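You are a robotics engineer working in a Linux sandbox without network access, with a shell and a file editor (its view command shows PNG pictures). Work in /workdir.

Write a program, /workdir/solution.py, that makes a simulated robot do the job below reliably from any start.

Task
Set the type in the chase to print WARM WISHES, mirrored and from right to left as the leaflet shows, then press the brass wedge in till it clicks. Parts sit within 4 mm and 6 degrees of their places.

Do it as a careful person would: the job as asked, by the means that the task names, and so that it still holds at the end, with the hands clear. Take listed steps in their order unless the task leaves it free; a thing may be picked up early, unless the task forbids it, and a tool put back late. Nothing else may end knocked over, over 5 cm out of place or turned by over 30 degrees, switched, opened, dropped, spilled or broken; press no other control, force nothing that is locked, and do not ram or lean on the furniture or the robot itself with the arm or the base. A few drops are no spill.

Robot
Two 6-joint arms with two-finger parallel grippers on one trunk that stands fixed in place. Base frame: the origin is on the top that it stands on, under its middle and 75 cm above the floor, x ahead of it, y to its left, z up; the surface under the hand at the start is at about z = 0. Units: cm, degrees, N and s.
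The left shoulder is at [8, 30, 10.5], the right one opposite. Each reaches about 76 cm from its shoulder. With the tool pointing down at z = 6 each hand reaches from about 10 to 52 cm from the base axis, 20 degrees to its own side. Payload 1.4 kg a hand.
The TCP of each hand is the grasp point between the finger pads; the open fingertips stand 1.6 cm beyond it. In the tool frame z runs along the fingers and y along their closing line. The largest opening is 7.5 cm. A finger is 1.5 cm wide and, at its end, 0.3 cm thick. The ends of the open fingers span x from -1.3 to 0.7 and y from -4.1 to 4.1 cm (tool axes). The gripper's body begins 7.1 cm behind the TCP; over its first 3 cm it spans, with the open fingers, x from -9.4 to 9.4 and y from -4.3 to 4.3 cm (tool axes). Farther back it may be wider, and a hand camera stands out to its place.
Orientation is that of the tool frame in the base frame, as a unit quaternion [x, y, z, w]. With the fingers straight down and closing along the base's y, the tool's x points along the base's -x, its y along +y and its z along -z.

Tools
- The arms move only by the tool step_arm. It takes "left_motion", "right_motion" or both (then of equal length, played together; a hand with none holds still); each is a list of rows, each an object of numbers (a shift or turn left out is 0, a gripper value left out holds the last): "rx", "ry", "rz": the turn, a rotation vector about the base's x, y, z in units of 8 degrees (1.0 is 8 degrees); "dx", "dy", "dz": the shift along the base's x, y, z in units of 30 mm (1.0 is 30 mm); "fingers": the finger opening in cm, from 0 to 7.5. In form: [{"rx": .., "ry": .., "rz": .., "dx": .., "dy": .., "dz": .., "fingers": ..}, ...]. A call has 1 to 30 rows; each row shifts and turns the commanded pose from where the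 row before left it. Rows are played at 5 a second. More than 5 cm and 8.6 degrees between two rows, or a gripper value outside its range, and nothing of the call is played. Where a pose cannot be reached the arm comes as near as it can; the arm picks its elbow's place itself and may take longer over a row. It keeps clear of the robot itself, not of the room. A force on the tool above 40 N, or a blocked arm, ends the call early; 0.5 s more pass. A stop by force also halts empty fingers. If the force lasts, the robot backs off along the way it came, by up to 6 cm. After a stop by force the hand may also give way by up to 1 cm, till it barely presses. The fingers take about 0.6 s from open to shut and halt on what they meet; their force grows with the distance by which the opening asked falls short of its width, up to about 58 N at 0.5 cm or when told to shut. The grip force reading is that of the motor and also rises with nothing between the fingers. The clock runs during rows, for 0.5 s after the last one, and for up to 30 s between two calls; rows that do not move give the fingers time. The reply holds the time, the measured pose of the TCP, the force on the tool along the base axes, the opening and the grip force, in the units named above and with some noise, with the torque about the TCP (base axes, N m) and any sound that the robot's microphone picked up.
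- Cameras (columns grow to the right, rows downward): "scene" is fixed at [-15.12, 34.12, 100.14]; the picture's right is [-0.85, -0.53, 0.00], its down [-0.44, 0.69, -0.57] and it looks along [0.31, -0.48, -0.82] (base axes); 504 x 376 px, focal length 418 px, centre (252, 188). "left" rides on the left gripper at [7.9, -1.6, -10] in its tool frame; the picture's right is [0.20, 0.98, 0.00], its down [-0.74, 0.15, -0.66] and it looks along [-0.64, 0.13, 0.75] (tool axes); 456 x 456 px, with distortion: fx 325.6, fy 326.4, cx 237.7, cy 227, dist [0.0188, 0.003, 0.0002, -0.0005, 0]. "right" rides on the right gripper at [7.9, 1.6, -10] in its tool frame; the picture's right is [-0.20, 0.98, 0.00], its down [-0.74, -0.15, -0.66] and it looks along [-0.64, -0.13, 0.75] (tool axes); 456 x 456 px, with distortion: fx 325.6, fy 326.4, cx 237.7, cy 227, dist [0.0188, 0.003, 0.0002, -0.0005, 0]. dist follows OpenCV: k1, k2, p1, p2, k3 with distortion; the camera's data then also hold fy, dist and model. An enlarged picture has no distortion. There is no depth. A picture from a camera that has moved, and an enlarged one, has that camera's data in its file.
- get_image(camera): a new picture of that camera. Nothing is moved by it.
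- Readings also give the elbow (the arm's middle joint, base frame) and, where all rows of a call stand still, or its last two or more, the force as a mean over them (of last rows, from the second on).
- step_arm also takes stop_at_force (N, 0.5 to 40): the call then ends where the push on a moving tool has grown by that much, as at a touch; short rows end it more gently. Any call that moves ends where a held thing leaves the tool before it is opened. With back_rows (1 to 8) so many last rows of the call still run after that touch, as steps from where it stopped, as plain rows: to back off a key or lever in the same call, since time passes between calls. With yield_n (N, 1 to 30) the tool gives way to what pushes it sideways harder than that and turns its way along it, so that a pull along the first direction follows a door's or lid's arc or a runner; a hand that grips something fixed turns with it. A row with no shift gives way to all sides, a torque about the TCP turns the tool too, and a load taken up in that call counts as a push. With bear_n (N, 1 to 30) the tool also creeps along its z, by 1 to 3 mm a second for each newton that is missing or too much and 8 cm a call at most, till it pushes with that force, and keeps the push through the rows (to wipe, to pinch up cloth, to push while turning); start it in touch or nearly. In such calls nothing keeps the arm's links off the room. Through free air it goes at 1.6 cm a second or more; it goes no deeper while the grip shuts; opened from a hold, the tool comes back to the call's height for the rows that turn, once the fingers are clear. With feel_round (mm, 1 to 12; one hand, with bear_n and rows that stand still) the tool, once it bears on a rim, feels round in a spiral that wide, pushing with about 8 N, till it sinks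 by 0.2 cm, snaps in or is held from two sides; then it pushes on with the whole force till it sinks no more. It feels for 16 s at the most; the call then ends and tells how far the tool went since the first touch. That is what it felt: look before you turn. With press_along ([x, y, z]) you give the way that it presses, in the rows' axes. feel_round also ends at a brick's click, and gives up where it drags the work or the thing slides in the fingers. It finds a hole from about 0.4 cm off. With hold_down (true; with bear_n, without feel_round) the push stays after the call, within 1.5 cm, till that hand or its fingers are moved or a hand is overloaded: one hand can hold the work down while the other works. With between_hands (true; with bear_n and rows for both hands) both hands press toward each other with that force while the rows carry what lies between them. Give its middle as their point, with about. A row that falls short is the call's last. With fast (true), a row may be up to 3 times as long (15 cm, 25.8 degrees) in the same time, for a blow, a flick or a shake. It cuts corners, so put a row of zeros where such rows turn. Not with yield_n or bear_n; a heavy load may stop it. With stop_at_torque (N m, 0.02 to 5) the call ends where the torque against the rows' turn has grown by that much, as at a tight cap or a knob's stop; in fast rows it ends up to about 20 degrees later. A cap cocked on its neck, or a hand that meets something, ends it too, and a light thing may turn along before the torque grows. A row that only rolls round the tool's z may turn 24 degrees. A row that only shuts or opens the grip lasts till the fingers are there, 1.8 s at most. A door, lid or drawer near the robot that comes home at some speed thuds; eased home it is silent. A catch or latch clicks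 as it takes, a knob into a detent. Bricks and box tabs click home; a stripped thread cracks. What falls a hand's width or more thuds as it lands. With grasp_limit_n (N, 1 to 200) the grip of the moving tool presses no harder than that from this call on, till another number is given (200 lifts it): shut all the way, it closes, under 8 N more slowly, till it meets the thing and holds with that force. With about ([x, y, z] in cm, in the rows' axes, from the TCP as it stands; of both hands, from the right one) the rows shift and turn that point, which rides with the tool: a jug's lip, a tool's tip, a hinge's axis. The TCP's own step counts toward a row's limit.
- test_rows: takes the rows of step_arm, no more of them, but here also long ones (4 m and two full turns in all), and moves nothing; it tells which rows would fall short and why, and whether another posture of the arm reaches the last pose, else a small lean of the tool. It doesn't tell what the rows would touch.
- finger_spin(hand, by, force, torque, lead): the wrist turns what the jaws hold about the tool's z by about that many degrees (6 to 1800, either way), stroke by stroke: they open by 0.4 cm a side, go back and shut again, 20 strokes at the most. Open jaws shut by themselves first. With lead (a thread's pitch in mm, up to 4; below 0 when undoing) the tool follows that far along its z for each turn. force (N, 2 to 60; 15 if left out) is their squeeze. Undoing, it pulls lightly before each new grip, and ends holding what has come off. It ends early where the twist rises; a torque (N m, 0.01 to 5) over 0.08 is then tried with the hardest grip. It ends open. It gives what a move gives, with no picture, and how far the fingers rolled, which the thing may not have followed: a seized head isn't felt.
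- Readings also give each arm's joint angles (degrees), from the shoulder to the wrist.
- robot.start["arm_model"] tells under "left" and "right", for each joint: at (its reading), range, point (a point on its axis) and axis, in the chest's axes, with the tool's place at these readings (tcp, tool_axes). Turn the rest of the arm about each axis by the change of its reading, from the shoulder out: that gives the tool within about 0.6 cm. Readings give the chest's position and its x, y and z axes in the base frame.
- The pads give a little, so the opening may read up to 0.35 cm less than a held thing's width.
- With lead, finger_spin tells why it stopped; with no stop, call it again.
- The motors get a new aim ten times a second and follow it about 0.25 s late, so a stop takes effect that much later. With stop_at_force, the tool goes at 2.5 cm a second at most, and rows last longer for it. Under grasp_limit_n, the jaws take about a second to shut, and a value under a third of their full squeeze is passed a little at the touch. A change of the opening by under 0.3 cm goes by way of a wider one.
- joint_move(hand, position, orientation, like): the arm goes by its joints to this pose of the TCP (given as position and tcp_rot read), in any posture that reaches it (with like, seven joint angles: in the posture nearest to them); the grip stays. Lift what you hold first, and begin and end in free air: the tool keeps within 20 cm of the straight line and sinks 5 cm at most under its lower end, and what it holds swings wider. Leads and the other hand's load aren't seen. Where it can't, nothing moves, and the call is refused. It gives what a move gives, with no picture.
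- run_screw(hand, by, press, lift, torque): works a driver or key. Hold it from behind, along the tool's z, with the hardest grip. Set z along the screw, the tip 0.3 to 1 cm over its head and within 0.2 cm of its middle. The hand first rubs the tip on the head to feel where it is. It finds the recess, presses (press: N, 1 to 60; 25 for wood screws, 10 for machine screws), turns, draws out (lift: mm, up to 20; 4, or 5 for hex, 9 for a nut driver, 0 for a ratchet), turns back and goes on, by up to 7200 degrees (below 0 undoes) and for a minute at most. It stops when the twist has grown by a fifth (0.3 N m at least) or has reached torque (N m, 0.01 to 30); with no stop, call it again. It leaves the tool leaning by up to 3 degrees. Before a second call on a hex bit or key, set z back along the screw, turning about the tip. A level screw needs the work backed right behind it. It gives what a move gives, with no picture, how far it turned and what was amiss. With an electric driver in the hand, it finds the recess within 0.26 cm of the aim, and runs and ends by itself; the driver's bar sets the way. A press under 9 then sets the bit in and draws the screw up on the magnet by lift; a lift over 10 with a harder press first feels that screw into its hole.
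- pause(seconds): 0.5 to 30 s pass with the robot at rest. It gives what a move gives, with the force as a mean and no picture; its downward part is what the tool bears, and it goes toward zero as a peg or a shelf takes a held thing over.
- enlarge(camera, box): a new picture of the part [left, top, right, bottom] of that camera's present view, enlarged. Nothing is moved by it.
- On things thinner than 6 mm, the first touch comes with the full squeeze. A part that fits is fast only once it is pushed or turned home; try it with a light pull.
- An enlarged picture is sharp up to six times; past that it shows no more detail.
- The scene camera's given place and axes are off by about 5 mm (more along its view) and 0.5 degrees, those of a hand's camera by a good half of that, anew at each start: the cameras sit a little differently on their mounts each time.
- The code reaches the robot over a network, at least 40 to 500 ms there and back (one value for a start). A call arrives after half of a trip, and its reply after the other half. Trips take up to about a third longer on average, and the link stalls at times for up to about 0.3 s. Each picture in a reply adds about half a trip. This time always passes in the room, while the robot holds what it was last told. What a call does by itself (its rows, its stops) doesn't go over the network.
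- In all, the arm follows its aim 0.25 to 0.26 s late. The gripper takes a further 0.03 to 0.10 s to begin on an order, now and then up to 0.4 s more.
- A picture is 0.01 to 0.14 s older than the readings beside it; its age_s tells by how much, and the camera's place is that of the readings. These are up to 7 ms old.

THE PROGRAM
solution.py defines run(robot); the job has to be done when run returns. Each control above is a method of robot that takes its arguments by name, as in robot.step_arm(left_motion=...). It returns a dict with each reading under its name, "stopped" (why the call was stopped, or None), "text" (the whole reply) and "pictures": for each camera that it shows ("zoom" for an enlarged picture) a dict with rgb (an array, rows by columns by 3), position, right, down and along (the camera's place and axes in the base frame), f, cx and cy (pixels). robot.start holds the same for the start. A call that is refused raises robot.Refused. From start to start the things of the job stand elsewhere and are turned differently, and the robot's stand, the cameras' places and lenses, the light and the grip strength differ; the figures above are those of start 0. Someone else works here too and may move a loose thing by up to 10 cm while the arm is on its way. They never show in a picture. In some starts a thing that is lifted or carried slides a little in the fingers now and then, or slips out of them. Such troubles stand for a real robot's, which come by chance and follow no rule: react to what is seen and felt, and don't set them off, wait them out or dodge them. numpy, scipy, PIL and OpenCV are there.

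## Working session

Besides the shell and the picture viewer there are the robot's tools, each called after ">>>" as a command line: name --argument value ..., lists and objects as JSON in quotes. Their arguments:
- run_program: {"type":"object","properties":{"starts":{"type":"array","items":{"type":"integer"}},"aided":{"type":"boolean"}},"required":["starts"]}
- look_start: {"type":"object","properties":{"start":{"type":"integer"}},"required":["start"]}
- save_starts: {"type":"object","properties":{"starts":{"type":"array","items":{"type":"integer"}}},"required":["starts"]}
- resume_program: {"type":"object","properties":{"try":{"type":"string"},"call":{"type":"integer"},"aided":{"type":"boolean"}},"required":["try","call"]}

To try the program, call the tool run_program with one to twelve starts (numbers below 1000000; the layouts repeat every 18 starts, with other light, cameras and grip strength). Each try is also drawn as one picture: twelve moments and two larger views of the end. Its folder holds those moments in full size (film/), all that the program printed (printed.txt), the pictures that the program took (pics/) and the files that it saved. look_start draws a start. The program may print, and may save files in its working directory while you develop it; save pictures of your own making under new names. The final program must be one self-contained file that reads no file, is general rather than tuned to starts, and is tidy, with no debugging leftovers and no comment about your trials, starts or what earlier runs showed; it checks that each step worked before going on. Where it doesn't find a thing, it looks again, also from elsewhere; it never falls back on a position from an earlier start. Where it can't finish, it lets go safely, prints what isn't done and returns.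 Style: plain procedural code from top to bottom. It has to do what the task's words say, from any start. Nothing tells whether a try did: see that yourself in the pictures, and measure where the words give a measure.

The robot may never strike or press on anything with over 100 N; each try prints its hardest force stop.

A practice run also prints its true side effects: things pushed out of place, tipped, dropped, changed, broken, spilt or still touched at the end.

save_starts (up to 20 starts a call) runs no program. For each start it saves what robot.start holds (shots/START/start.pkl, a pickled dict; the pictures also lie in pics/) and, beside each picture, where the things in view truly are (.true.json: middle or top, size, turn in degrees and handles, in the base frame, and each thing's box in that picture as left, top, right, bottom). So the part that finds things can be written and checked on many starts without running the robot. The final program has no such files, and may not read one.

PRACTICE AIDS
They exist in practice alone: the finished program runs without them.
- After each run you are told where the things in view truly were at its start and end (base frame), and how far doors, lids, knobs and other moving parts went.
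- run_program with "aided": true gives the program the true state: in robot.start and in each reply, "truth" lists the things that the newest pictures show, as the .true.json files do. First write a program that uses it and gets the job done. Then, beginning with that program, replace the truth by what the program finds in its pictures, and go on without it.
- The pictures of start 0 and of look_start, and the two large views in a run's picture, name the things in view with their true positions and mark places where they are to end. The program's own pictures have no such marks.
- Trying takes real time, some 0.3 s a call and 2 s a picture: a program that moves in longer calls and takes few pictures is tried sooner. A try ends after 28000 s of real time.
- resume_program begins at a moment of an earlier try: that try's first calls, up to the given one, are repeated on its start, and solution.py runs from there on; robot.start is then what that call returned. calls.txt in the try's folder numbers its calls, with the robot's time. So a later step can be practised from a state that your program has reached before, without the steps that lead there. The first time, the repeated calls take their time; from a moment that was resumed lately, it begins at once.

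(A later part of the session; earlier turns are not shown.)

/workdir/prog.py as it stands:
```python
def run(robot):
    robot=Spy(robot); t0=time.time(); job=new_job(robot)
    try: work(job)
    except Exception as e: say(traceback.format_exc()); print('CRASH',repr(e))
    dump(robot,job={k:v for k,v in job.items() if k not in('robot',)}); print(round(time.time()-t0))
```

```bash
cd /workdir && wc -l src/*.py prog.py && cat src/a_head.py src/b_arm.py
```

```text
  140 src/a_head.py
  313 src/b_arm.py
  121 src/c_view.py
  367 src/d_find.py
   47 src/dev.py
  352 src/e_know.py
  173 src/f_plan.py
  262 src/g_work.py
  109 src/h_run.py
    5 prog.py
 1889 total
"""Set WARM * WISHES in the type chase, mirrored from the START end, and press the wedge home.

Lengths are in cm, angles in degrees unless a name says otherwise. A pose is a 4 x 4 matrix.
A block's frame has its origin under its middle, x to the right of its mirrored glyph and y to the
glyph's top. The chase's frame has its origin under its middle, x toward START and y like a set block.
"""
from itertools import product

import cv2
import numpy as np
from scipy.optimize import least_squares
from scipy.spatial.transform import Rotation

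HANDS = ("right", "left")
LINE = "WARM*WISHES"
WEDGE, CHASE, FINGERS = "wedge", "chase", "fingers"
X, Y, Z = np.eye(3)

# Blocks: widths, and the glyphs' outlines (holes after a slash) in tenths of a mm.
WIDTH = {"W": 2.5, "A": 2.0, "R": 1.7, "M": 2.3, "*": 2.2, "I": 1.0, "S": 1.5, "H": 1.8, "E": 1.4,
         "O": 2.1, "N": 1.9, "T": 1.6, WEDGE: 1.4}
DEPTH, BODY, FACE, DRAFT = 2.6, 2.1, 2.3, 0.02
WEDGE_TOP, TAPER, WEDGE_FOOT = 3.2, 0.85, 1.0
GLYPHS = {
    "W": "-105 100 -65 -100 -27 -100 0 50 27 -100 65 -100 105 100 73 100 46 -55 18 100 -18 100 -46 -55 -73 100",
    "A": "-21 100 -80 -100 -46 -100 -31 -48 31 -48 46 -100 80 -100 21 100 / 0 66 24 -17 -24 -17",
    "R": "-23 100 -45 85 -57 62 -57 28 -49 0 -27 -17 -65 -100 -32 -100 2 -25 34 -25 34 -100 65 -100 65 100"
         " / -13 69 34 69 34 7 -11 8 -26 23 -26 54",
    "M": "-95 100 -95 -100 -61 -100 -61 49 -14 -100 14 -100 61 49 61 -100 95 -100 95 100 44 100 0 -44 -44 100",
    "*": "15 -9 41 -9 58 -27 80 -21 99 0 80 21 58 27 41 9",
    "I": "-19 100 -19 -100 19 -100 19 100",
    "S": "-21 100 -44 84 -51 52 -26 47 -20 63 -11 71 9 72 23 61 23 45 16 27 -17 16 -42 5 -54 -24 -54 -55"
         " -46 -83 -23 -100 21 -100 46 -80 55 -47 30 -39 24 -59 8 -67 -14 -68 -29 -54 -27 -31 -14 -18"
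         " 17 -9 41 7 49 35 48 62 40 85 18 100",
    "H": "-70 100 -70 -100 -36 -100 -36 -14 36 -14 36 -100 70 -100 70 100 36 100 36 20 -36 20 -36 100",
    "E": "-45 100 -45 70 25 70 25 17 -40 17 -40 -14 25 -14 25 -70 -50 -70 -50 -100 50 -100 50 100",
    "O": "-27 100 -66 73 -85 25 -85 -25 -66 -73 -27 -100 27 -100 66 -73 85 -25 85 25 66 73 27 100"
         " / -16 67 16 67 41 46 52 0 41 -46 16 -67 -16 -67 -41 -46 -52 0 -41 46",
    "N": "74 100 32 100 -42 -50 -42 100 -74 100 -74 -100 -32 -100 42 50 42 -100 74 -100",
    "T": "-59 100 -59 70 -14 70 -14 -100 14 -100 14 70 59 70 59 100",
}

# The chase: half sizes of plate, rails and channel, and the heights of the channel's floor and the rails.
PLATE, RAILS, CHANNEL = (12.8, 3.95), (12.34, 2.36), (11.15, 1.36)
FLOOR, RAIL_TOP = 0.8, 1.8
INLAY = -11.75

# How far from tight each part is left, so that the play in the line is shared out; and the rolls for tilting one in.
EASE = (-0.05,) * 8 + (0.08, 0.16, 0.24, 0.36)
ROLLS = (21.0, -21.0, 14.0, -14.0)

# The gripper as balls in the tool frame: x, y (for a finger, outward from its pad), z and radius.
FINGER_BALLS = np.array([
    [0.3, 0.12, 1.35, 0.25], [-0.5, 0.12, 1.35, 0.25], [0.25, 0.18, 0.7, 0.36], [-0.9, 0.18, 0.7, 0.36],
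    [0.15, 0.25, -0.2, 0.48], [-1.45, 0.25, -0.2, 0.48], [0.0, 0.5, -1.6, 0.7], [-2.4, 0.5, -1.6, 0.7],
    [-0.1, 0.9, -3.6, 1.0], [-3.7, 0.9, -3.3, 1.0], [-0.3, 1.3, -6.0, 1.4], [-5.6, 1.3, -5.3, 1.3],
    [-8.3, 1.3, -6.2, 1.4]])
PALM_BALLS = np.array([
    [-0.6, -3.4, -7.5, 1.5], [-0.6, 3.4, -7.5, 1.5], [-8.2, -3.4, -7.5, 1.5], [-8.2, 3.4, -7.5, 1.5],
    [-7.6, 0, -9.5, 2.3], [-4.4, 0, -11.5, 3.2], [-4.4, 0, -16.4, 3.6]])
MAST_BALLS = np.array([[0, 0, 2, 5.2], [0, 0, 6.5, 4.0], [-15, -4, 65, 5], [-15, 4, 65, 5]]
                      + [[0.32 * (4 - z), 0, z, 2.9] for z in range(10, 62, 3)])
FINGER_EDGE = np.array([[-2.97, 0, -1.46], [-0.67, 0, 1.55], [0.46, 0, 1.57], [0.58, 0.22, 1.51], [0.6, 0.61, -0.77]])
TIP, WIDE_OPEN = 1.6, 7.5

# The map of the table: its cells, and the space between the arms that is taken to be free of tall things.
PITCH = 0.5
CELLS = np.stack(np.meshgrid(np.arange(-20, 80, PITCH), np.arange(-100, 70, PITCH), 0.0, indexing="ij"), -1)[:, :, 0]
CORE = (CELLS[..., 0] < 38) & (np.abs(CELLS[..., 1]) < 40)
LEAFLET_LEAN, TRAY_RIM = 0.27, 0.8


class Stuck(Exception):
    """The job cannot go on."""


class Slipped(Exception):
    """A part has left the fingers."""


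# ---------------------------------------------------------------- poses

def frame(turn=None, place=(0, 0, 0)):
    turn = np.eye(3) if turn is None else np.asarray(turn)
    pose = np.zeros(turn.shape[:-2] + (4, 4))
    pose[..., :3, :3], pose[..., :3, 3], pose[..., 3, 3] = turn, place, 1
    return pose


def shift(x=0.0, y=0.0, z=0.0):
    return frame(None, (x, y, z))


def spin(axis, degrees):
    """The turn about a unit axis through the origin; degrees may be an array."""
    angle = np.radians(degrees)[..., None, None]
    cross = np.cross(np.eye(3), axis)
    return frame(np.eye(3) + np.sin(angle) * cross + (1 - np.cos(angle)) * (cross @ cross))


def inverse(pose):
    return np.linalg.inv(pose)


def carry(pose, points):
    return np.asarray(points) @ np.swapaxes(pose[..., :3, :3], -1, -2) + (
        pose[..., None, :3, 3] if pose.ndim > 2 else pose[:3, 3])


def unit(vectors):
    return vectors / (np.linalg.norm(vectors, axis=-1, keepdims=True) + 1e-12)


def difference(goal, pose):
    """The shift and the rotation vector, in the base's axes, that take pose to goal."""
    turn = Rotation.from_matrix(goal[:3, :3] @ pose[:3, :3].T).as_rotvec(degrees=True)
    return np.r_[goal[:3, 3] - pose[:3, 3], turn]


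def offset(step):
    return frame(Rotation.from_rotvec(step[3:], degrees=True).as_matrix(), step[:3])


def raised(pose, height):
    return shift(z=height) @ pose


def heading(pose):
    return np.degrees(np.arctan2(pose[1, 0], pose[0, 0]))


def tilt(pose):
    return np.degrees(np.arccos(np.clip(pose[2, 2], -1, 1)))


def pointing_down(place, yaw=0.0, lean=0.0):
    """A tool pose. At yaw 0 the camera is on the robot's side; a positive lean tips the hand toward it."""
    return shift(*place) @ spin(Z, yaw) @ spin(Y, 180.0 - lean)


# ---------------------------------------------------------------- the arms

def arm_from(start, hand):
    """An arm's joints and its outline as balls, both in the posture of the start."""
    model, chest = start["arm_model"][hand], np.array(start["chest position"])
    used = [j for j, (low, high) in enumerate(model["range"]) if high > low]
    points, axes = np.array(model["point"])[used] + chest, unit(np.array(model["axis"])[used])
    tool = frame(np.array(model["tool_axes"]).T, model["tcp"] + chest)
    tool[:3, :3] = Rotation.from_matrix(tool[:3, :3]).as_matrix()
    wrist = carry(tool, PALM_BALLS[-1, :3])
    motor = wrist + 6.4 * unit(points[4] - wrist)
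    balls = [(0, points[0] * [1, 1, 0] + 3 * Z, 4.2), (0, points[1], 4.2)]
    balls += [(1, points[1] + t * (points[2] - points[1]), r) for t, r in ((.25, 3.6), (.5, 3.6), (.75, 4), (1, 5.5))]
    balls += [(2, points[2] + t * (points[3] - points[2]), 4.5) for t in (.25, .5, .75, 1)]
    balls += [(3, motor, 4.4), (3, (motor + points[3]) / 2, 4.0)]
    lens = inverse(pose_in(start, hand)) @ camera_of(start["pictures"][hand])
    palm = np.vstack([PALM_BALLS, np.r_[lens[:3, 3] + [0.8, 0, -0.9], 1.8], np.r_[lens[:3, 3] * [0.5, 0.7, 1.1], 1.2]])
    return {"used": used, "at": np.array(model["at"])[used], "range": np.array(model["range"])[used],
            "points": points, "axes": axes, "tool": tool, "balls": balls, "palm": palm,
            "slack": np.zeros(6), "given_lens": lens, "lens": lens, "held": None}


def links(arm, joints):
    """How far each link has moved from the posture of the start."""
    moved, chain = np.eye(4), []
    for j in range(6):
        turn = spin(arm["axes"][j], joints[..., j] - arm["at"][j])
        turn[..., :3, 3] = arm["points"][j] - turn[..., :3, :3] @ arm["points"][j]
        moved = moved @ turn
        chain.append(moved)
    return chain


def tool_at(arm, joints):
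    return links(arm, joints)[5] @ arm["tool"]


def joints_for(arm, poses):
    """The joint angles for tool poses, and how many degrees they stay inside their ranges (-1: no reach)."""
    poses = np.asarray(poses).reshape(-1, 4, 4)
    on_roll = arm["points"][5] + np.outer([0, 15], arm["axes"][5])
    goal = carry(poses @ inverse(arm["tool"]), on_roll)
    reach, rest = goal[:, 0] - arm["points"][0], on_roll[0] - arm["points"][0]
    joints = np.tile(arm["at"], (len(poses), 1))
    swing = np.arctan2(reach[:, 1], reach[:, 0]) - np.arctan2(rest[1], rest[0])
    joints[:, 0] += np.degrees(swing) * arm["axes"][0, 2]
    for _ in range(16):
        chain = links(arm, joints)
        here = carry(chain[4], on_roll)
        miss = (goal - here).reshape(-1, 6, 1)
        lever = np.stack([np.cross((chain[j][:, :3, :3] @ arm["axes"][j])[:, None],
                                   here - carry(chain[j], arm["points"][j:j + 1])).reshape(-1, 6)
                          for j in range(5)], axis=1)
        step = np.degrees(np.linalg.solve(lever @ lever.swapaxes(1, 2) + 0.3 * np.eye(5), lever @ miss)[..., 0])
        joints[:, :5] += step / np.maximum(1, np.abs(step).max(1, keepdims=True) / 20)
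    tools = tool_at(arm, joints)
    along = np.sign(arm["axes"][5] @ arm["tool"][:3, 2])
    roll = np.arctan2((poses[:, :3, 0] * tools[:, :3, 1]).sum(1), (poses[:, :3, 0] * tools[:, :3, 0]).sum(1))
    joints[:, 5] = (joints[:, 5] + along * np.degrees(roll) + 180) % 360 - 180
    read = joints - arm["slack"]
    spare = np.minimum(read - arm["range"][:, 0], arm["range"][:, 1] - read).min(1)
    return joints, np.where(np.abs(miss).max((1, 2)) < 0.03, spare, -1.0)


def pose_in(reply, hand):
    return frame(Rotation.from_quat(reply[hand + "_tcp_rot"]).as_matrix(), reply[hand + "_position"])


def camera_of(picture):
    axes = np.array([picture["right"], picture["down"], picture["along"]]).T
    return frame(Rotation.from_matrix(axes).as_matrix(), picture["position"])


def other_hand(hand):
    return HANDS[hand == "right"]


def read_pose(job, hand):
    return pose_in(job["now"], hand)


def read_joints(job, hand):
    return np.array(job["now"][hand + "_joint angles"])[job[hand]["used"]]


def true_joints(job, hand):
    return read_joints(job, hand) + job[hand]["slack"]


def correction(arm, joints):
    """What takes the tool's pose as read at these joint readings to its true pose."""
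    return tool_at(arm, joints + arm["slack"]) @ inverse(tool_at(arm, joints))


def true_pose(job, hand):
    return correction(job[hand], read_joints(job, hand)) @ read_pose(job, hand)


def opening(job, hand):
    return job["now"][hand + "_gripper_width"]


def is_holding(job, hand):
    held = job[hand]["held"]
    return held is not None and -0.4 < opening(job, hand) - held["width"] < 0.15


# ---------------------------------------------------------------- room to move

def hand_balls(arm, width):
    return np.vstack([arm["palm"]] + [(FINGER_BALLS + [0, width / 2, 0, 0]) * [1, side, 1, 1] for side in (1, -1)])


def outline(arm, joints, width, load=None):
    """Centres and radii of the balls that cover an arm, its fingers and, as the last ones, its load."""
    chain = links(arm, np.atleast_2d(joints))
    hand = np.vstack([hand_balls(arm, width)] + ([] if load is None else [np.r_[carry(load, 1.2 * Z), 1.5]]))
    centres = [carry(chain[link], centre[None]) for link, centre, _ in arm["balls"]]
    centres.append(carry(chain[5] @ arm["tool"], hand[:, :3]))
    return np.concatenate(centres, axis=1), np.r_[[ball[2] for ball in arm["balls"]], hand[:, 3]]


def gap_between(centres, radii, others, other_radii):
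    squares = ((centres ** 2).sum(-1)[..., None] + (others ** 2).sum(-1)[..., None, :]
               - 2 * centres @ np.swapaxes(others, -1, -2))
    return (np.sqrt(np.maximum(squares, 0)) - radii[:, None] - other_radii).min((-1, -2))


def on_map(grid, points):
    cell = np.clip(np.rint((points[..., :2] - CELLS[0, 0, :2]) / PITCH).astype(int), 0, np.array(CORE.shape) - 1)
    return grid[cell[..., 0], cell[..., 1]]


def wall_gap(job, points):
    """How far points are from the walls, the leaflets (they lean back) and all that has not been seen yet."""
    return on_map(job["room"], points - points[..., 2:] * LEAFLET_LEAN * X) + job["leeway"]


def balls_now(job, hand):
    centres, radii = outline(job[hand], true_joints(job, hand), opening(job, hand))
    return centres[0], radii


def room_gap(job, hand, joints, width, load=None, other_arm=True):
    """The least distance from the arm to walls, leaflets, the mast, the other arm and its own foot."""
    centres, radii = outline(job[hand], joints, width, load)
    others, other_radii = balls_now(job, other_hand(hand))
    count = len(others) if other_arm else 3
    return np.min([gap_between(centres[:, 10:], radii[10:], centres[:, :5], radii[:5]) + 1.0,
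                   gap_between(centres, radii, MAST_BALLS[:, :3], MAST_BALLS[:, 3]),
                   gap_between(centres, radii, others[:count], other_radii[:count] + 1.5 * (np.arange(count) > 2)) - 0.5,
                   (wall_gap(job, centres[:, 4:]) - radii[4:]).min(1)], axis=0)


def table_gap(job, hand, tools, width, boxes):
    """The least distance from the hand to boxes, given as (pose, low corner, high corner), and to the trays' rims."""
    balls = hand_balls(job[hand], width)
    centres, radii = carry(tools, balls[:, :3]), balls[:, 3]
    gaps = [(centres[..., 2] - radii - np.where(balls[:, 2] > -1, -1.0, TRAY_RIM)).min(1)]
    for pose, low, high in boxes:
        local = carry(inverse(pose), centres)
        gaps.append((np.linalg.norm(local - np.clip(local, low, high), axis=-1) - radii).min(1))
    return np.min(gaps, axis=0)


def cruise_gap(job, hand, joints, other_arm=True):
    """Like room_gap for the hand as it is now, which must also stay above all that lies on the table."""
    held, width = job[hand]["held"], opening(job, hand)
    load = None if held is None else held["in_hand"]
    centres, radii = outline(job[hand], joints, width, load)
    above = (centres[:, 6:, 2] - radii[6:]).min(1) - (3.6 if held else 6.5)
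    return np.minimum(room_gap(job, hand, joints, width, load, other_arm), above)


def between(start, goal, degrees):
    return np.linspace(start, goal, int(np.abs(goal - start).max() / degrees) + 2)


def plan_way(job, hand, goal):
    """Joint postures that lead from the present one to goal with room to spare, or None."""
    arm, start = job[hand], true_joints(job, hand)
    ends = cruise_gap(job, hand, np.array([start, goal]))

    def free(*stations):
        way = np.vstack([between(a, b, 3) for a, b in zip(stations, stations[1:])])
        gone, left = (np.abs(way - end).max(1) for end in (start, goal))
        needed = np.minimum(1.5, np.minimum(ends[0] - 0.2 + 0.04 * gone, ends[1] - 0.2 + 0.04 * left))
        return (cruise_gap(job, hand, way) >= needed).all()

    if free(start, goal):
        return [start, goal]
    chance = np.random.default_rng(0)
    for spread in (8, 16, 30, 45):
        vias = start + (goal - start) * np.sort(chance.random((150, 2, 1)), axis=1)
        vias += (chance.normal(size=(150, 1, 6)) + 0.5 * chance.normal(size=(150, 2, 6))) * spread * 0.8
        vias = np.clip(vias, arm["range"][:, 0] + arm["slack"] + 4, arm["range"][:, 1] + arm["slack"] - 4)
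        vias[..., 4] = np.clip(vias[..., 4], 40, 140)
        vias = vias[(cruise_gap(job, hand, vias.reshape(-1, 6)).reshape(-1, 2) > 1.5).all(1)]
        detour = sum(np.linalg.norm(b - a, axis=-1) for a, b in
                     ((start, vias[:, 0]), (vias[:, 0], vias[:, 1]), (vias[:, 1], goal)))
        for first, second in vias[np.argsort(detour)][:60]:
            if free(start, first, second, goal):
                return [start, first, second, goal]
    return None


# ---------------------------------------------------------------- moving

def rows_of(steps):
    names = ("dx", "dy", "dz", "rx", "ry", "rz")
    return [dict(zip(names, (np.asarray(step) / [3, 3, 3, 8, 8, 8]).tolist())) for step in steps]


def play(job, hand, steps, fingers=None, **options):
    """Run steps (shift in cm, turn in degrees) as rows. Returns whether the robot stopped them."""
    rows = rows_of(steps)
    if fingers is not None:
        rows[0]["fingers"] = float(fingers)
    for first in range(0, len(rows), 30):
        job["now"] = job["robot"].step_arm(**{hand + "_motion": rows[first:first + 30]}, **options)
        job["heard"] += [line for line in job["now"]["text"].splitlines() if line.startswith("heard")]
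        if job[hand]["held"] and opening(job, hand) < job[hand]["held"]["width"] - 0.5:
            raise Slipped
        if job["now"]["stopped"]:
            return True
    return False


def set_fingers(job, hand, width, **options):
    play(job, hand, np.zeros((3, 6)), width, **options)


def move(job, hand, goal, pace=1.5, **options):
    """Go straight to a true pose, by at most pace cm a row. Returns whether the robot stopped it."""
    arm = job[hand]
    joints, spare = joints_for(arm, goal)
    read = joints[0] - arm["slack"] if spare[0] > -1 else read_joints(job, hand)
    step = difference(inverse(correction(arm, read)) @ goal, read_pose(job, hand))
    count = int(max(np.linalg.norm(step[:3]) / pace, np.linalg.norm(step[3:]) / 5)) + 1
    return play(job, hand, [step / count] * count, **options)


def can_reach(job, hand, goal):
    """Ask the robot whether it would go straight to a pose that is near."""
    rows = rows_of([difference(goal, true_pose(job, hand))])
    return "short" not in job["robot"].test_rows(**{hand + "_motion": rows})["text"]


def is_at(job, hand, goal, cm, degrees):
    miss = difference(goal, true_pose(job, hand))
    return np.linalg.norm(miss[:3]) < cm and np.linalg.norm(miss[3:]) < degrees


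def settle(job, hand, goal, cm=0.3, degrees=2.0, tries=3):
    """Correct the pose until the readings agree with goal. Where something is in the way, the push is taken back."""
    for _ in range(tries):
        before = difference(goal, true_pose(job, hand))
        if is_at(job, hand, goal, cm, degrees) or move(job, hand, goal):
            break
        after = difference(goal, true_pose(job, hand))
        if np.linalg.norm(after[:3]) > max(0.7, 0.75 * np.linalg.norm(before[:3])):
            play(job, hand, [-(before + after / 2) / 3] * 3)
            return False
    return is_at(job, hand, goal, cm, degrees)


def travel(job, hand, goal, fingers=None):
    """Take the hand through free air to a true pose. Returns whether it got there."""
    arm = job[hand]
    joints, spare = joints_for(arm, goal)
    clear = spare[0] > 0 and room_gap(job, hand, joints, min(opening(job, hand), fingers or WIDE_OPEN))[0] > -0.6
    way = plan_way(job, hand, joints[0]) if clear else None
    if way is None:
        return False
    postures = np.vstack([between(a, b, 0.7) for a, b in zip(way, way[1:])])
    poses = tool_at(arm, postures - arm["slack"])
    steps, last = [], read_pose(job, hand)
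    for index, pose in enumerate(poses):
        step = difference(pose, last)
        ease = min(1.0, 0.35 + 0.05 * min(index, len(poses) - index))
        if np.linalg.norm(step[:3]) > 2.6 * ease or np.linalg.norm(step[3:]) > 6 * ease or index == len(poses) - 1:
            steps.append(step)
            last = pose
    return not play(job, hand, steps, fingers) and (is_at(job, hand, goal, 0.6, 3) or
                                                    is_at(job, hand, goal, 3, 10) and settle(job, hand, goal, 0.6, 3))


def step_aside(job, hand, lane, lane_radii):
    """Take an arm away from some balls."""
    arm, now = job[hand], true_joints(job, hand)

    def distance(joints):
        centres, radii = outline(arm, joints, WIDE_OPEN)
        return np.minimum(gap_between(centres[:, 3:], radii[3:], lane, lane_radii), 10)

    stands = ((20, 13, 0), (26, 13, 0), (35, 13, 0), (22, 22, 25), (30, 30, 45))
    poses = np.array([shift(*arm["points"][0, :2]) @ spin(Z, swing) @ pointing_down((reach, 0, height), lean=lean)
                      for swing, (reach, height, lean) in product(range(-105, 106, 15), stands)])
    joints, spare = joints_for(arm, poses)
    gain = distance(joints) - distance(now) - np.abs(joints - now).max(1) / 40
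    gain[(spare < 4) | (cruise_gap(job, hand, joints) < 1.5 + job["leeway"])] = 0
    for index in np.argsort(-gain)[:6]:
        if gain[index] < 1.5 or travel(job, hand, poses[index]):
            break


def make_way(job, hand, goal):
    """Take the other arm away from the postures by which this arm goes to a pose."""
    postures = np.linspace(true_joints(job, hand), joints_for(job[hand], goal)[0][0], 6)[1:]
    lane, radii = outline(job[hand], postures, WIDE_OPEN)
    step_aside(job, other_hand(hand), lane.reshape(-1, 3), np.tile(radii, len(postures)))
```

```bash
cd /workdir && cat src/g_work.py src/h_run.py
```

```text
# ---------------------------------------------------------------- handling the parts

def rise(job, hand, height=HOVER):
    move(job, hand, raised(true_pose(job, hand), height), pace=1.0)


def load_of(job, hand):
    return true_pose(job, hand) @ job[hand]["held"]["in_hand"]


def hover(job, hand, tool, fingers=None):
    """Bring the hand above a pose. A pose that it cannot get to is shunned from then on."""
    make_way(job, hand, tool)
    if travel(job, hand, raised(tool, HOVER), fingers) and can_reach(job, hand, tool):
        return True
    say("   hover failed", difference(raised(tool, HOVER), true_pose(job, hand)))
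    job["shunned"].append((hand, tool))
    return False


def sight_thing(job, hand, thing, cm):
    """Find a thing again in the hand's picture, within cm of where it was. Returns it anew, or None."""
    place = place_of(thing)
    view = look(job, hand, place, 10 + 4 * cm)
    read_colours(job, view)
    found = refit(view, thing["kind"], thing["pose"], cm, 1.5 * cm, 4, obstacles(job, place, thing))
    say("   sight", thing["kind"], f2(found, ("sight", "body", "ink", "like", "score", "tan", "brass")), found and difference(found["pose"], thing["pose"]))
    if found is None or found["body"] < 0.55 or found["tan"] < 0.35:
        return None
    forget(job, thing)
    job["things"].append({**record(job, found, thing), **{key: thing[key] for key in ("sure", "looks")}})
    calibrate(job, hand)
    return job["things"][-1]


def pick(job, thing, grip):
    """Take a thing off the table. Returns whether the hand holds it."""
    hand, to_tool = grip["hand"], inverse(grip["in_hand"])
    if not hover(job, hand, levelled(thing["kind"], thing["pose"]) @ to_tool, grip["width"] + SPREAD):
        return False
    for cm, height in ((0.6, 3.0), (0.25, 0.0)):
        place = place_of(thing)
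        thing = None if thing["camera"] == "scene" else sight_thing(job, hand, thing, cm)
        if thing is None:
            rise(job, hand, max(0.0, 9 - true_pose(job, hand)[2, 3]))
            glance(job, hand, place, 24)
            return False
        tool = thing["pose"] @ to_tool
        move(job, hand, raised(tool, height + 0.3), pace=0.8)
        settle(job, hand, raised(tool, height), 0.4 if height else 0.15, 1.5)
    say("   at", difference(tool, true_pose(job, hand)))
    if is_at(job, hand, tool, 0.5, 4):
        set_fingers(job, hand, 0)
        job[hand]["held"] = {**grip, "as_taken": grip["in_hand"]}
    say("   closed", opening(job, hand), job["now"][hand + "_grasp_force"])
    if not is_holding(job, hand):
        job["shunned"].append((hand, tool))
        release(job, hand, grip["width"] + SPREAD)
        return False
    forget(job, thing)
    rise(job, hand)
    return True


def release(job, hand, width):
    job[hand]["held"] = None
    set_fingers(job, hand, width)
    rise(job, hand)
    set_fingers(job, hand, WIDE_OPEN)


def sight_load(job, hand, view):
    """Find how the load sits between the fingers: about as it was taken, unless it has clearly slid."""
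    held, tool = job[hand]["held"], tool_in(job, view)
    view = {**view, "clear": clear_of_robot(job, view, [np.sign(job[hand]["lens"][1, 3])])}
    load = tool @ held["as_taken"]
    pivot = frame(tool[:3, :3], middle_of(held["kind"], load))
    found, slid = (fit(view, held["kind"], load, np.array([cm, 0.08, cm, 1.2, degrees, 1.2]), pivot)
                   for cm, degrees in ((0.15, 1.5), (0.6, 15)))
    if slid and (found is None or slid["score"] > found["score"] + 1.0):
        found = slid
    say("   load", f2(found), found and difference(inverse(tool) @ found["pose"], held["as_taken"]), found is slid)
    if found is None or found["body"] < 0.5:
        return False
    held["in_hand"] = inverse(tool) @ found["pose"]
    if found is slid:
        held["as_taken"] = held["in_hand"]
    return True


def sight_work(job, hand, span, reach):
    """Look at the load and at the chase around it. Returns whether both are there."""
    view = look(job, hand, load_of(job, hand)[:3, 3], span)
    if not (is_holding(job, hand) and sight_load(job, hand, view)):
        return False
    load = boxes_of(job[hand]["held"]["kind"], load_of(job, hand))
    return sight_chase(job, view, reach, load) or sight_chase(job, view, 2 * reach, load)


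def load_in_chase(job, hand):
    return inverse(job["chase"]["pose"]) @ load_of(job, hand)


def tool_for(job, hand, pose):
    """The tool's pose that puts the load into a pose in the chase's frame."""
    return job["chase"]["pose"] @ pose @ inverse(job[hand]["held"]["in_hand"])


def steer(job, hand, goal, within, tries=4):
    """Bring the load within these distances, along the chase's axes, of a pose. Returns whether it is there.

    Along an axis with no limit the load is left to the rails.
    """
    for turn in range(tries + 1):
        miss = difference(goal, load_in_chase(job, hand))
        say("      steer", -miss, np.round(job["now"][hand + "_ft_force"]))
        if (np.abs(miss[:3]) < within).all() and np.abs(miss[3:]).max() < 1.5:
            return True
        aim_at = shift(*-miss[:3] * np.isinf(within)) @ goal
        if turn == tries or move(job, hand, tool_for(job, hand, aim_at), pace=0.6):
            return False


def lead(job, hand, poses, rows=3):
    """Command the load along poses in the chase's frame, wherever it is now: the soft arm gives way to the rails."""
    tools = [tool_for(job, hand, pose) for pose in poses]
    play(job, hand, [difference(b, a) / rows for a, b in zip(tools, tools[1:]) for _ in range(rows)])


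def rolled(entry, roll, across, edge):
    """A part's pose, rolled to one side, with its foot so far off to that side and its lower edge so high above the floor."""
    height = edge + DEPTH / 2 * abs(np.sin(np.radians(roll)))
    return shift(entry[0, 3], np.sign(roll) * across, FLOOR + height) @ spin(X, -roll) @ frame(entry[:3, :3])


def tilt_in(job, hand, entry, roll, deeper):
    """Dip one lower edge of the load between the rails, lay its side against a rail and level it as it goes down."""
    rail = RAIL_TOP - FLOOR
    edge = rail - DEPTH / 2 * abs(np.sin(np.radians(roll))) - deeper
    steer(job, hand, rolled(entry, roll, -0.45, rail + 1.5), (0.4, 0.4, 0.4), 2)
    if not sight_work(job, hand, 20, 0.25):
        return False
    steer(job, hand, rolled(entry, roll, -0.5, rail + 0.35), (0.25, 0.2, 0.25), 3)
    dipped = rolled(entry, roll, -0.42, edge)
    steer(job, hand, dipped, (0.4, 0.3, 0.12), 2)
    for _ in range(4):
        miss = (load_in_chase(job, hand) - dipped)[:3, 3]
        say("      sweep", miss, np.round(job["now"][hand + "_ft_force"]))
        lead(job, hand, [dipped, shift(-0.5 * miss[0], 0.28 * np.sign(roll), -np.clip(0.8 * miss[2], -0.15, 0.25)) @ dipped], 1)
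    say("      swept", (load_in_chase(job, hand) - dipped)[:3, 3], np.round(job["now"][hand + "_ft_force"]))
    if (load_in_chase(job, hand) - entry)[1, 3] * np.sign(roll) > 0.5:
        return False
    ways = ((1, 0.7, edge), (0.5, 0.7, rail - 0.5), (0.2, 0.7, 0.3), (0, 0, 0.35))
    lead(job, hand, [rolled(entry, share * roll, across, height) for share, across, height in ways])
    say("      led", difference(load_in_chase(job, hand), entry), np.round(job["now"][hand + "_ft_force"]))
    return sight_work(job, hand, 20, 0.25) and load_in_chase(job, hand)[2, 3] < RAIL_TOP - 0.35


def look_over(job, hand, entry):
    """Hover where the end of the line, or of the channel, shows in front of the load, and look."""
    tool, chase = tool_for(job, hand, entry), job["chase"]["pose"]
    mark = min(line_end(job) + 1.5, 9.5) if entry[0, 3] > -6.5 else -10.0
    back = mark - 2.5 * np.sign(tool[:3, 0] @ chase[:3, 0]) - entry[0, 3]
    make_way(job, hand, tool)
    for share in (1, 0.5, 0):
        if travel(job, hand, raised(tool_for(job, hand, shift(share * back) @ entry), HOVER)):
            return sight_work(job, hand, 40, 2)
    job["shunned"].append((hand, tool))
    return False


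def lower_in(job, hand, entry):
    """Bring the load down between the rails. Returns whether it is there."""
    tool = tool_for(job, hand, entry)
    if (reach_cost(job, hand, tool[None], DEPTH + 0.8, obstacles(job, tool[:3, 3]), 0.6)[0] == np.inf
            or not can_reach(job, hand, tool)):
        say("   no room to set it")
        job["shunned"].append((hand, tool))
        return False
    tools = np.array([tool_for(job, hand, rolled(entry, roll, -0.4, 0.7)) for roll in ROLLS])
    joints, spare = joints_for(job[hand], tools)
    room = np.minimum(room_gap(job, hand, joints, DEPTH), 3 * table_gap(job, hand, tools, DEPTH, obstacles(job, tool[:3, 3])))
    rolls = np.array(ROLLS)[np.argsort(-np.minimum(spare, 8) - 4 * np.minimum(room, 1) - np.abs(ROLLS) / 5 - np.minimum(spare, 30) / 60)]
    say("   rolls", rolls, spare, room)
    move(job, hand, tool_for(job, hand, raised(entry, 4.0)))
    deeper = 0.0
    for roll in rolls[[0, 0, 1, 1]]:
        if tilt_in(job, hand, entry, roll, deeper):
            return True
        say("   MISSED", roll, load_in_chase(job, hand)[:3, 3] - entry[:3, 3])
        deeper = np.clip(deeper + 0.14 * np.sign(roll * load_in_chase(job, hand)[1, 3]), -0.2, 0.3)
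        rise(job, hand, FLOOR + 3.5 - load_in_chase(job, hand)[2, 3])
    move(job, hand, tool_for(job, hand, raised(entry, HOVER)))
    return False


def slide_up(job, hand, slot):
    """Slide the load along the channel to its slot and stand it on the floor."""
    for _ in range(3):
        steer(job, hand, shift(-0.03, 0, 0.3) @ slot, (0.07, np.inf, 0.2), 3)
        sight_work(job, hand, 22, 0.2)
        if abs(load_in_chase(job, hand)[0, 3] - slot[0, 3]) < 0.12:
            break
    say("      final", difference(load_in_chase(job, hand), slot), np.round(job["now"][hand + "_ft_force"]))
    lead(job, hand, [slot, raised(slot, FLOOR - load_in_chase(job, hand)[2, 3])])


def seat_of(job, view, kind, slot):
    """How a part sits near a slot, in the chase's frame; None unless it stands between the rails there."""
    chase = job["chase"]["pose"]
    found = fit(view, kind, chase @ slot, np.array([0.25, 0.15, 0.25, 2, 2, 2]), chase @ raised(slot, BODY), boxes_of(CHASE, chase))
    if found is None:
        return None
    seat = inverse(chase) @ found["pose"]
    miss = np.abs(difference(seat, slot))
    say("   seat", f2(found), difference(seat, slot))
    return seat if found["body"] > 0.45 and found["score"] > 0 and (miss < (0.8, 0.3, 0.5, 7, 7, 6)).all() else None


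def set_in_line(job, hand):
    """Put the load into its slot. Returns whether it is seen to stand there; else it is held still or lies astray."""
    kind, slot = (job[hand]["held"][key] for key in ("kind", "slot"))
    entry = entry_of(kind, slot)
    if not look_over(job, hand, entry):
        return False
    calibrate(job, hand)
    if not lower_in(job, hand, entry):
        return False
    slide_up(job, hand, slot)
    release(job, hand, DEPTH + 1.0)
    view = look(job, hand, carry(job["chase"]["pose"], slot[:3, 3]), 22)
    if sight_chase(job, view, 0.4, boxes_of(kind, job["chase"]["pose"] @ slot)) and seat_of(job, view, kind, slot) is not None:
        set_line(job, job["line"] + [(kind, slot)])
        return True
    lose(job, carry(job["chase"]["pose"], slot[:3, 3]))
    return False


def put_down(job, hand, pose):
    held = job[hand]["held"]
    if not hover(job, hand, pose @ inverse(held["in_hand"])):
        return False
    sight_load(job, hand, look(job, hand, load_of(job, hand)[:3, 3], 12))
    tool = pose @ inverse(held["in_hand"])
    move(job, hand, raised(tool, 0.6), pace=0.8)
    settle(job, hand, tool, 0.1, 1.5, 2)
    say("   put", difference(tool, true_pose(job, hand)), np.round(job["now"][hand + "_ft_force"]))
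    release(job, hand, held["width"] + SPREAD)
    notice(job, look(job, hand, pose[:3, 3], 14))
    return True


def set_aside(job, hand):
    """Put the load down on bare wood, on the face that is lowest now."""
    held, load = job[hand]["held"], load_of(job, hand)
    spots = np.repeat(free_spots(job, load[:3, 3]), 12, axis=0)
    poses = resting(held["kind"], spin(Z, np.arange(len(spots)) * 30.0) @ FACES[face_of(load)], spots)
    costs = grip_costs(job, [held], poses, obstacles(job, spots))[0] + np.arange(len(spots)) / 150
    if not any(put_down(job, hand, poses[index]) for index in np.argsort(costs)[:6] if costs[index] < np.inf):
        raise Stuck("there is no room to put a part down")


# ---------------------------------------------------------------- the job

def prepare(job):
    """Learn the cameras' mounts, the table and the chase."""
    for hand in HANDS:
        for _ in range(3):
            if calibrate_lens(job, hand):
                break
            say("lens failed", hand)
            move(job, hand, shift(-3, 0, 1) @ true_pose(job, hand))
    survey(job)
    say("chase", job["chase"] and job["chase"]["pose"][:3, 3], "".join(t["kind"][0] if t["sure"] else "?" for t in job["things"]))
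    locate_chase(job)


def recover(job, hand):
    """Open a hand that has lost its part, and look where the part fell."""
    place = true_pose(job, hand)[:3, 3] * (X + Y)
    say("   SLIPPED", place)
    job[hand]["held"] = None
    rise(job, hand, max(0.0, 10 - true_pose(job, hand)[2, 3]))
    set_fingers(job, hand, WIDE_OPEN)
    lose(job, place)
    inspect(job, place, distance=24, span=24)


def handle(job, thing, grip, put):
    """Take a thing and set it into the line, or put it down in a pose. Returns whether it is in the line."""
    hand, place = grip["hand"], place_of(thing)
    if not pick(job, thing, grip):
        say("   pick failed")
        lose(job, place)
        if any(other is thing for other in job["things"]):
            examine(job, thing)
    elif put is not None:
        put_down(job, hand, put) or set_aside(job, hand)
    elif set_in_line(job, hand):
        return True
    else:
        say("   set failed")
        if job[hand]["held"]:
            set_aside(job, hand)
        locate_chase(job, [hand])
    return False


def set_part(job, kind):
    """Bring the next part into the line. Returns the hand that set it."""
    job["lost at"], job["leeway"] = None, 0.0
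    for _ in range(30):
        thing = locate(job, kind)
        plan = plan_move(job, thing)
        if plan is None:
            say("   no plan", kind, place_of(thing), job["leeway"])
            if not search(job, place_of(thing), 16):
                job["leeway"] = min(job["leeway"] + 0.7, 2.8)
                thing["looks"] += 1
                inspect(job, place_of(thing), distance=27, span=60) or oversee(job, place_of(thing), 34)
            continue
        say("=====", kind, job["robot"].n, plan[0]["hand"], plan[0]["lean"], "cam", np.sign(plan[0]["in_hand"][0, 0]), "face", face_of(thing["pose"]), place_of(thing), plan[1] is None or (plan[1][:2, 3], face_of(plan[1])), round(job["now"]["clock"]))
        try:
            if handle(job, thing, *plan):
                say("TRUE", true_line(job))
                return plan[0]["hand"]
        except Slipped:
            recover(job, plan[0]["hand"])
    raise Stuck(f"part {kind} would not go into the line")


def has_clicked(job):
    return any("snap" in sound or "click" in sound for sound in job["heard"])


def press_wedge(job, hand):
    """Press on the wedge's top with the shut fingers of the hand that hovers over it, until it clicks."""
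    slot = job["line"][-1][1]
    set_line(job, job["line"][:-1])
    for force in (10, 14, 20, 25):
        set_fingers(job, hand, WIDE_OPEN)
        view = look(job, hand, carry(job["chase"]["pose"], slot[:3, 3]), 22)
        sight_chase(job, view, 0.4, boxes_of(WEDGE, job["chase"]["pose"] @ slot))
        seat = seat_of(job, view, WEDGE, slot)
        top = carry(job["chase"]["pose"], ((slot if seat is None else seat)[0, 3], 0, FLOOR + WEDGE_TOP))
        turn = frame(true_pose(job, hand)[:3, :3])
        tips = carry(turn, FINGER_EDGE[1:3])
        tip = tips[tips[:, 2] < tips[:, 2].min() + 0.25].mean(0)
        above = shift(*(top - tip + 0.6 * Z)) @ turn
        set_fingers(job, hand, 0)
        move(job, hand, raised(above, 0.4), pace=0.8)
        settle(job, hand, above, 0.15)
        play(job, hand, np.zeros((14, 6)), bear_n=force, press_along=[0, 0, -1])
        say("   PRESS", force, difference(true_pose(job, hand), above), job["heard"])
        play(job, hand, [np.r_[0.5 * Z, 0, 0, 0]] * 5)
        move(job, hand, raised(above, 4.0))
        if has_clicked(job):
            set_line(job, job["line"] + [(WEDGE, slot)])
            return
    raise Stuck("the wedge has not clicked")


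def work(job):
    prepare(job)
    for kind in LINE:
        set_part(job, kind)
    job["heard"].clear()
    press_wedge(job, set_part(job, WEDGE))
    set_fingers(job, "right", WIDE_OPEN)
    inspect(job, job["chase"]["pose"][:3, 3], distance=28, span=30)
    say("TRUE", true_line(job))
```

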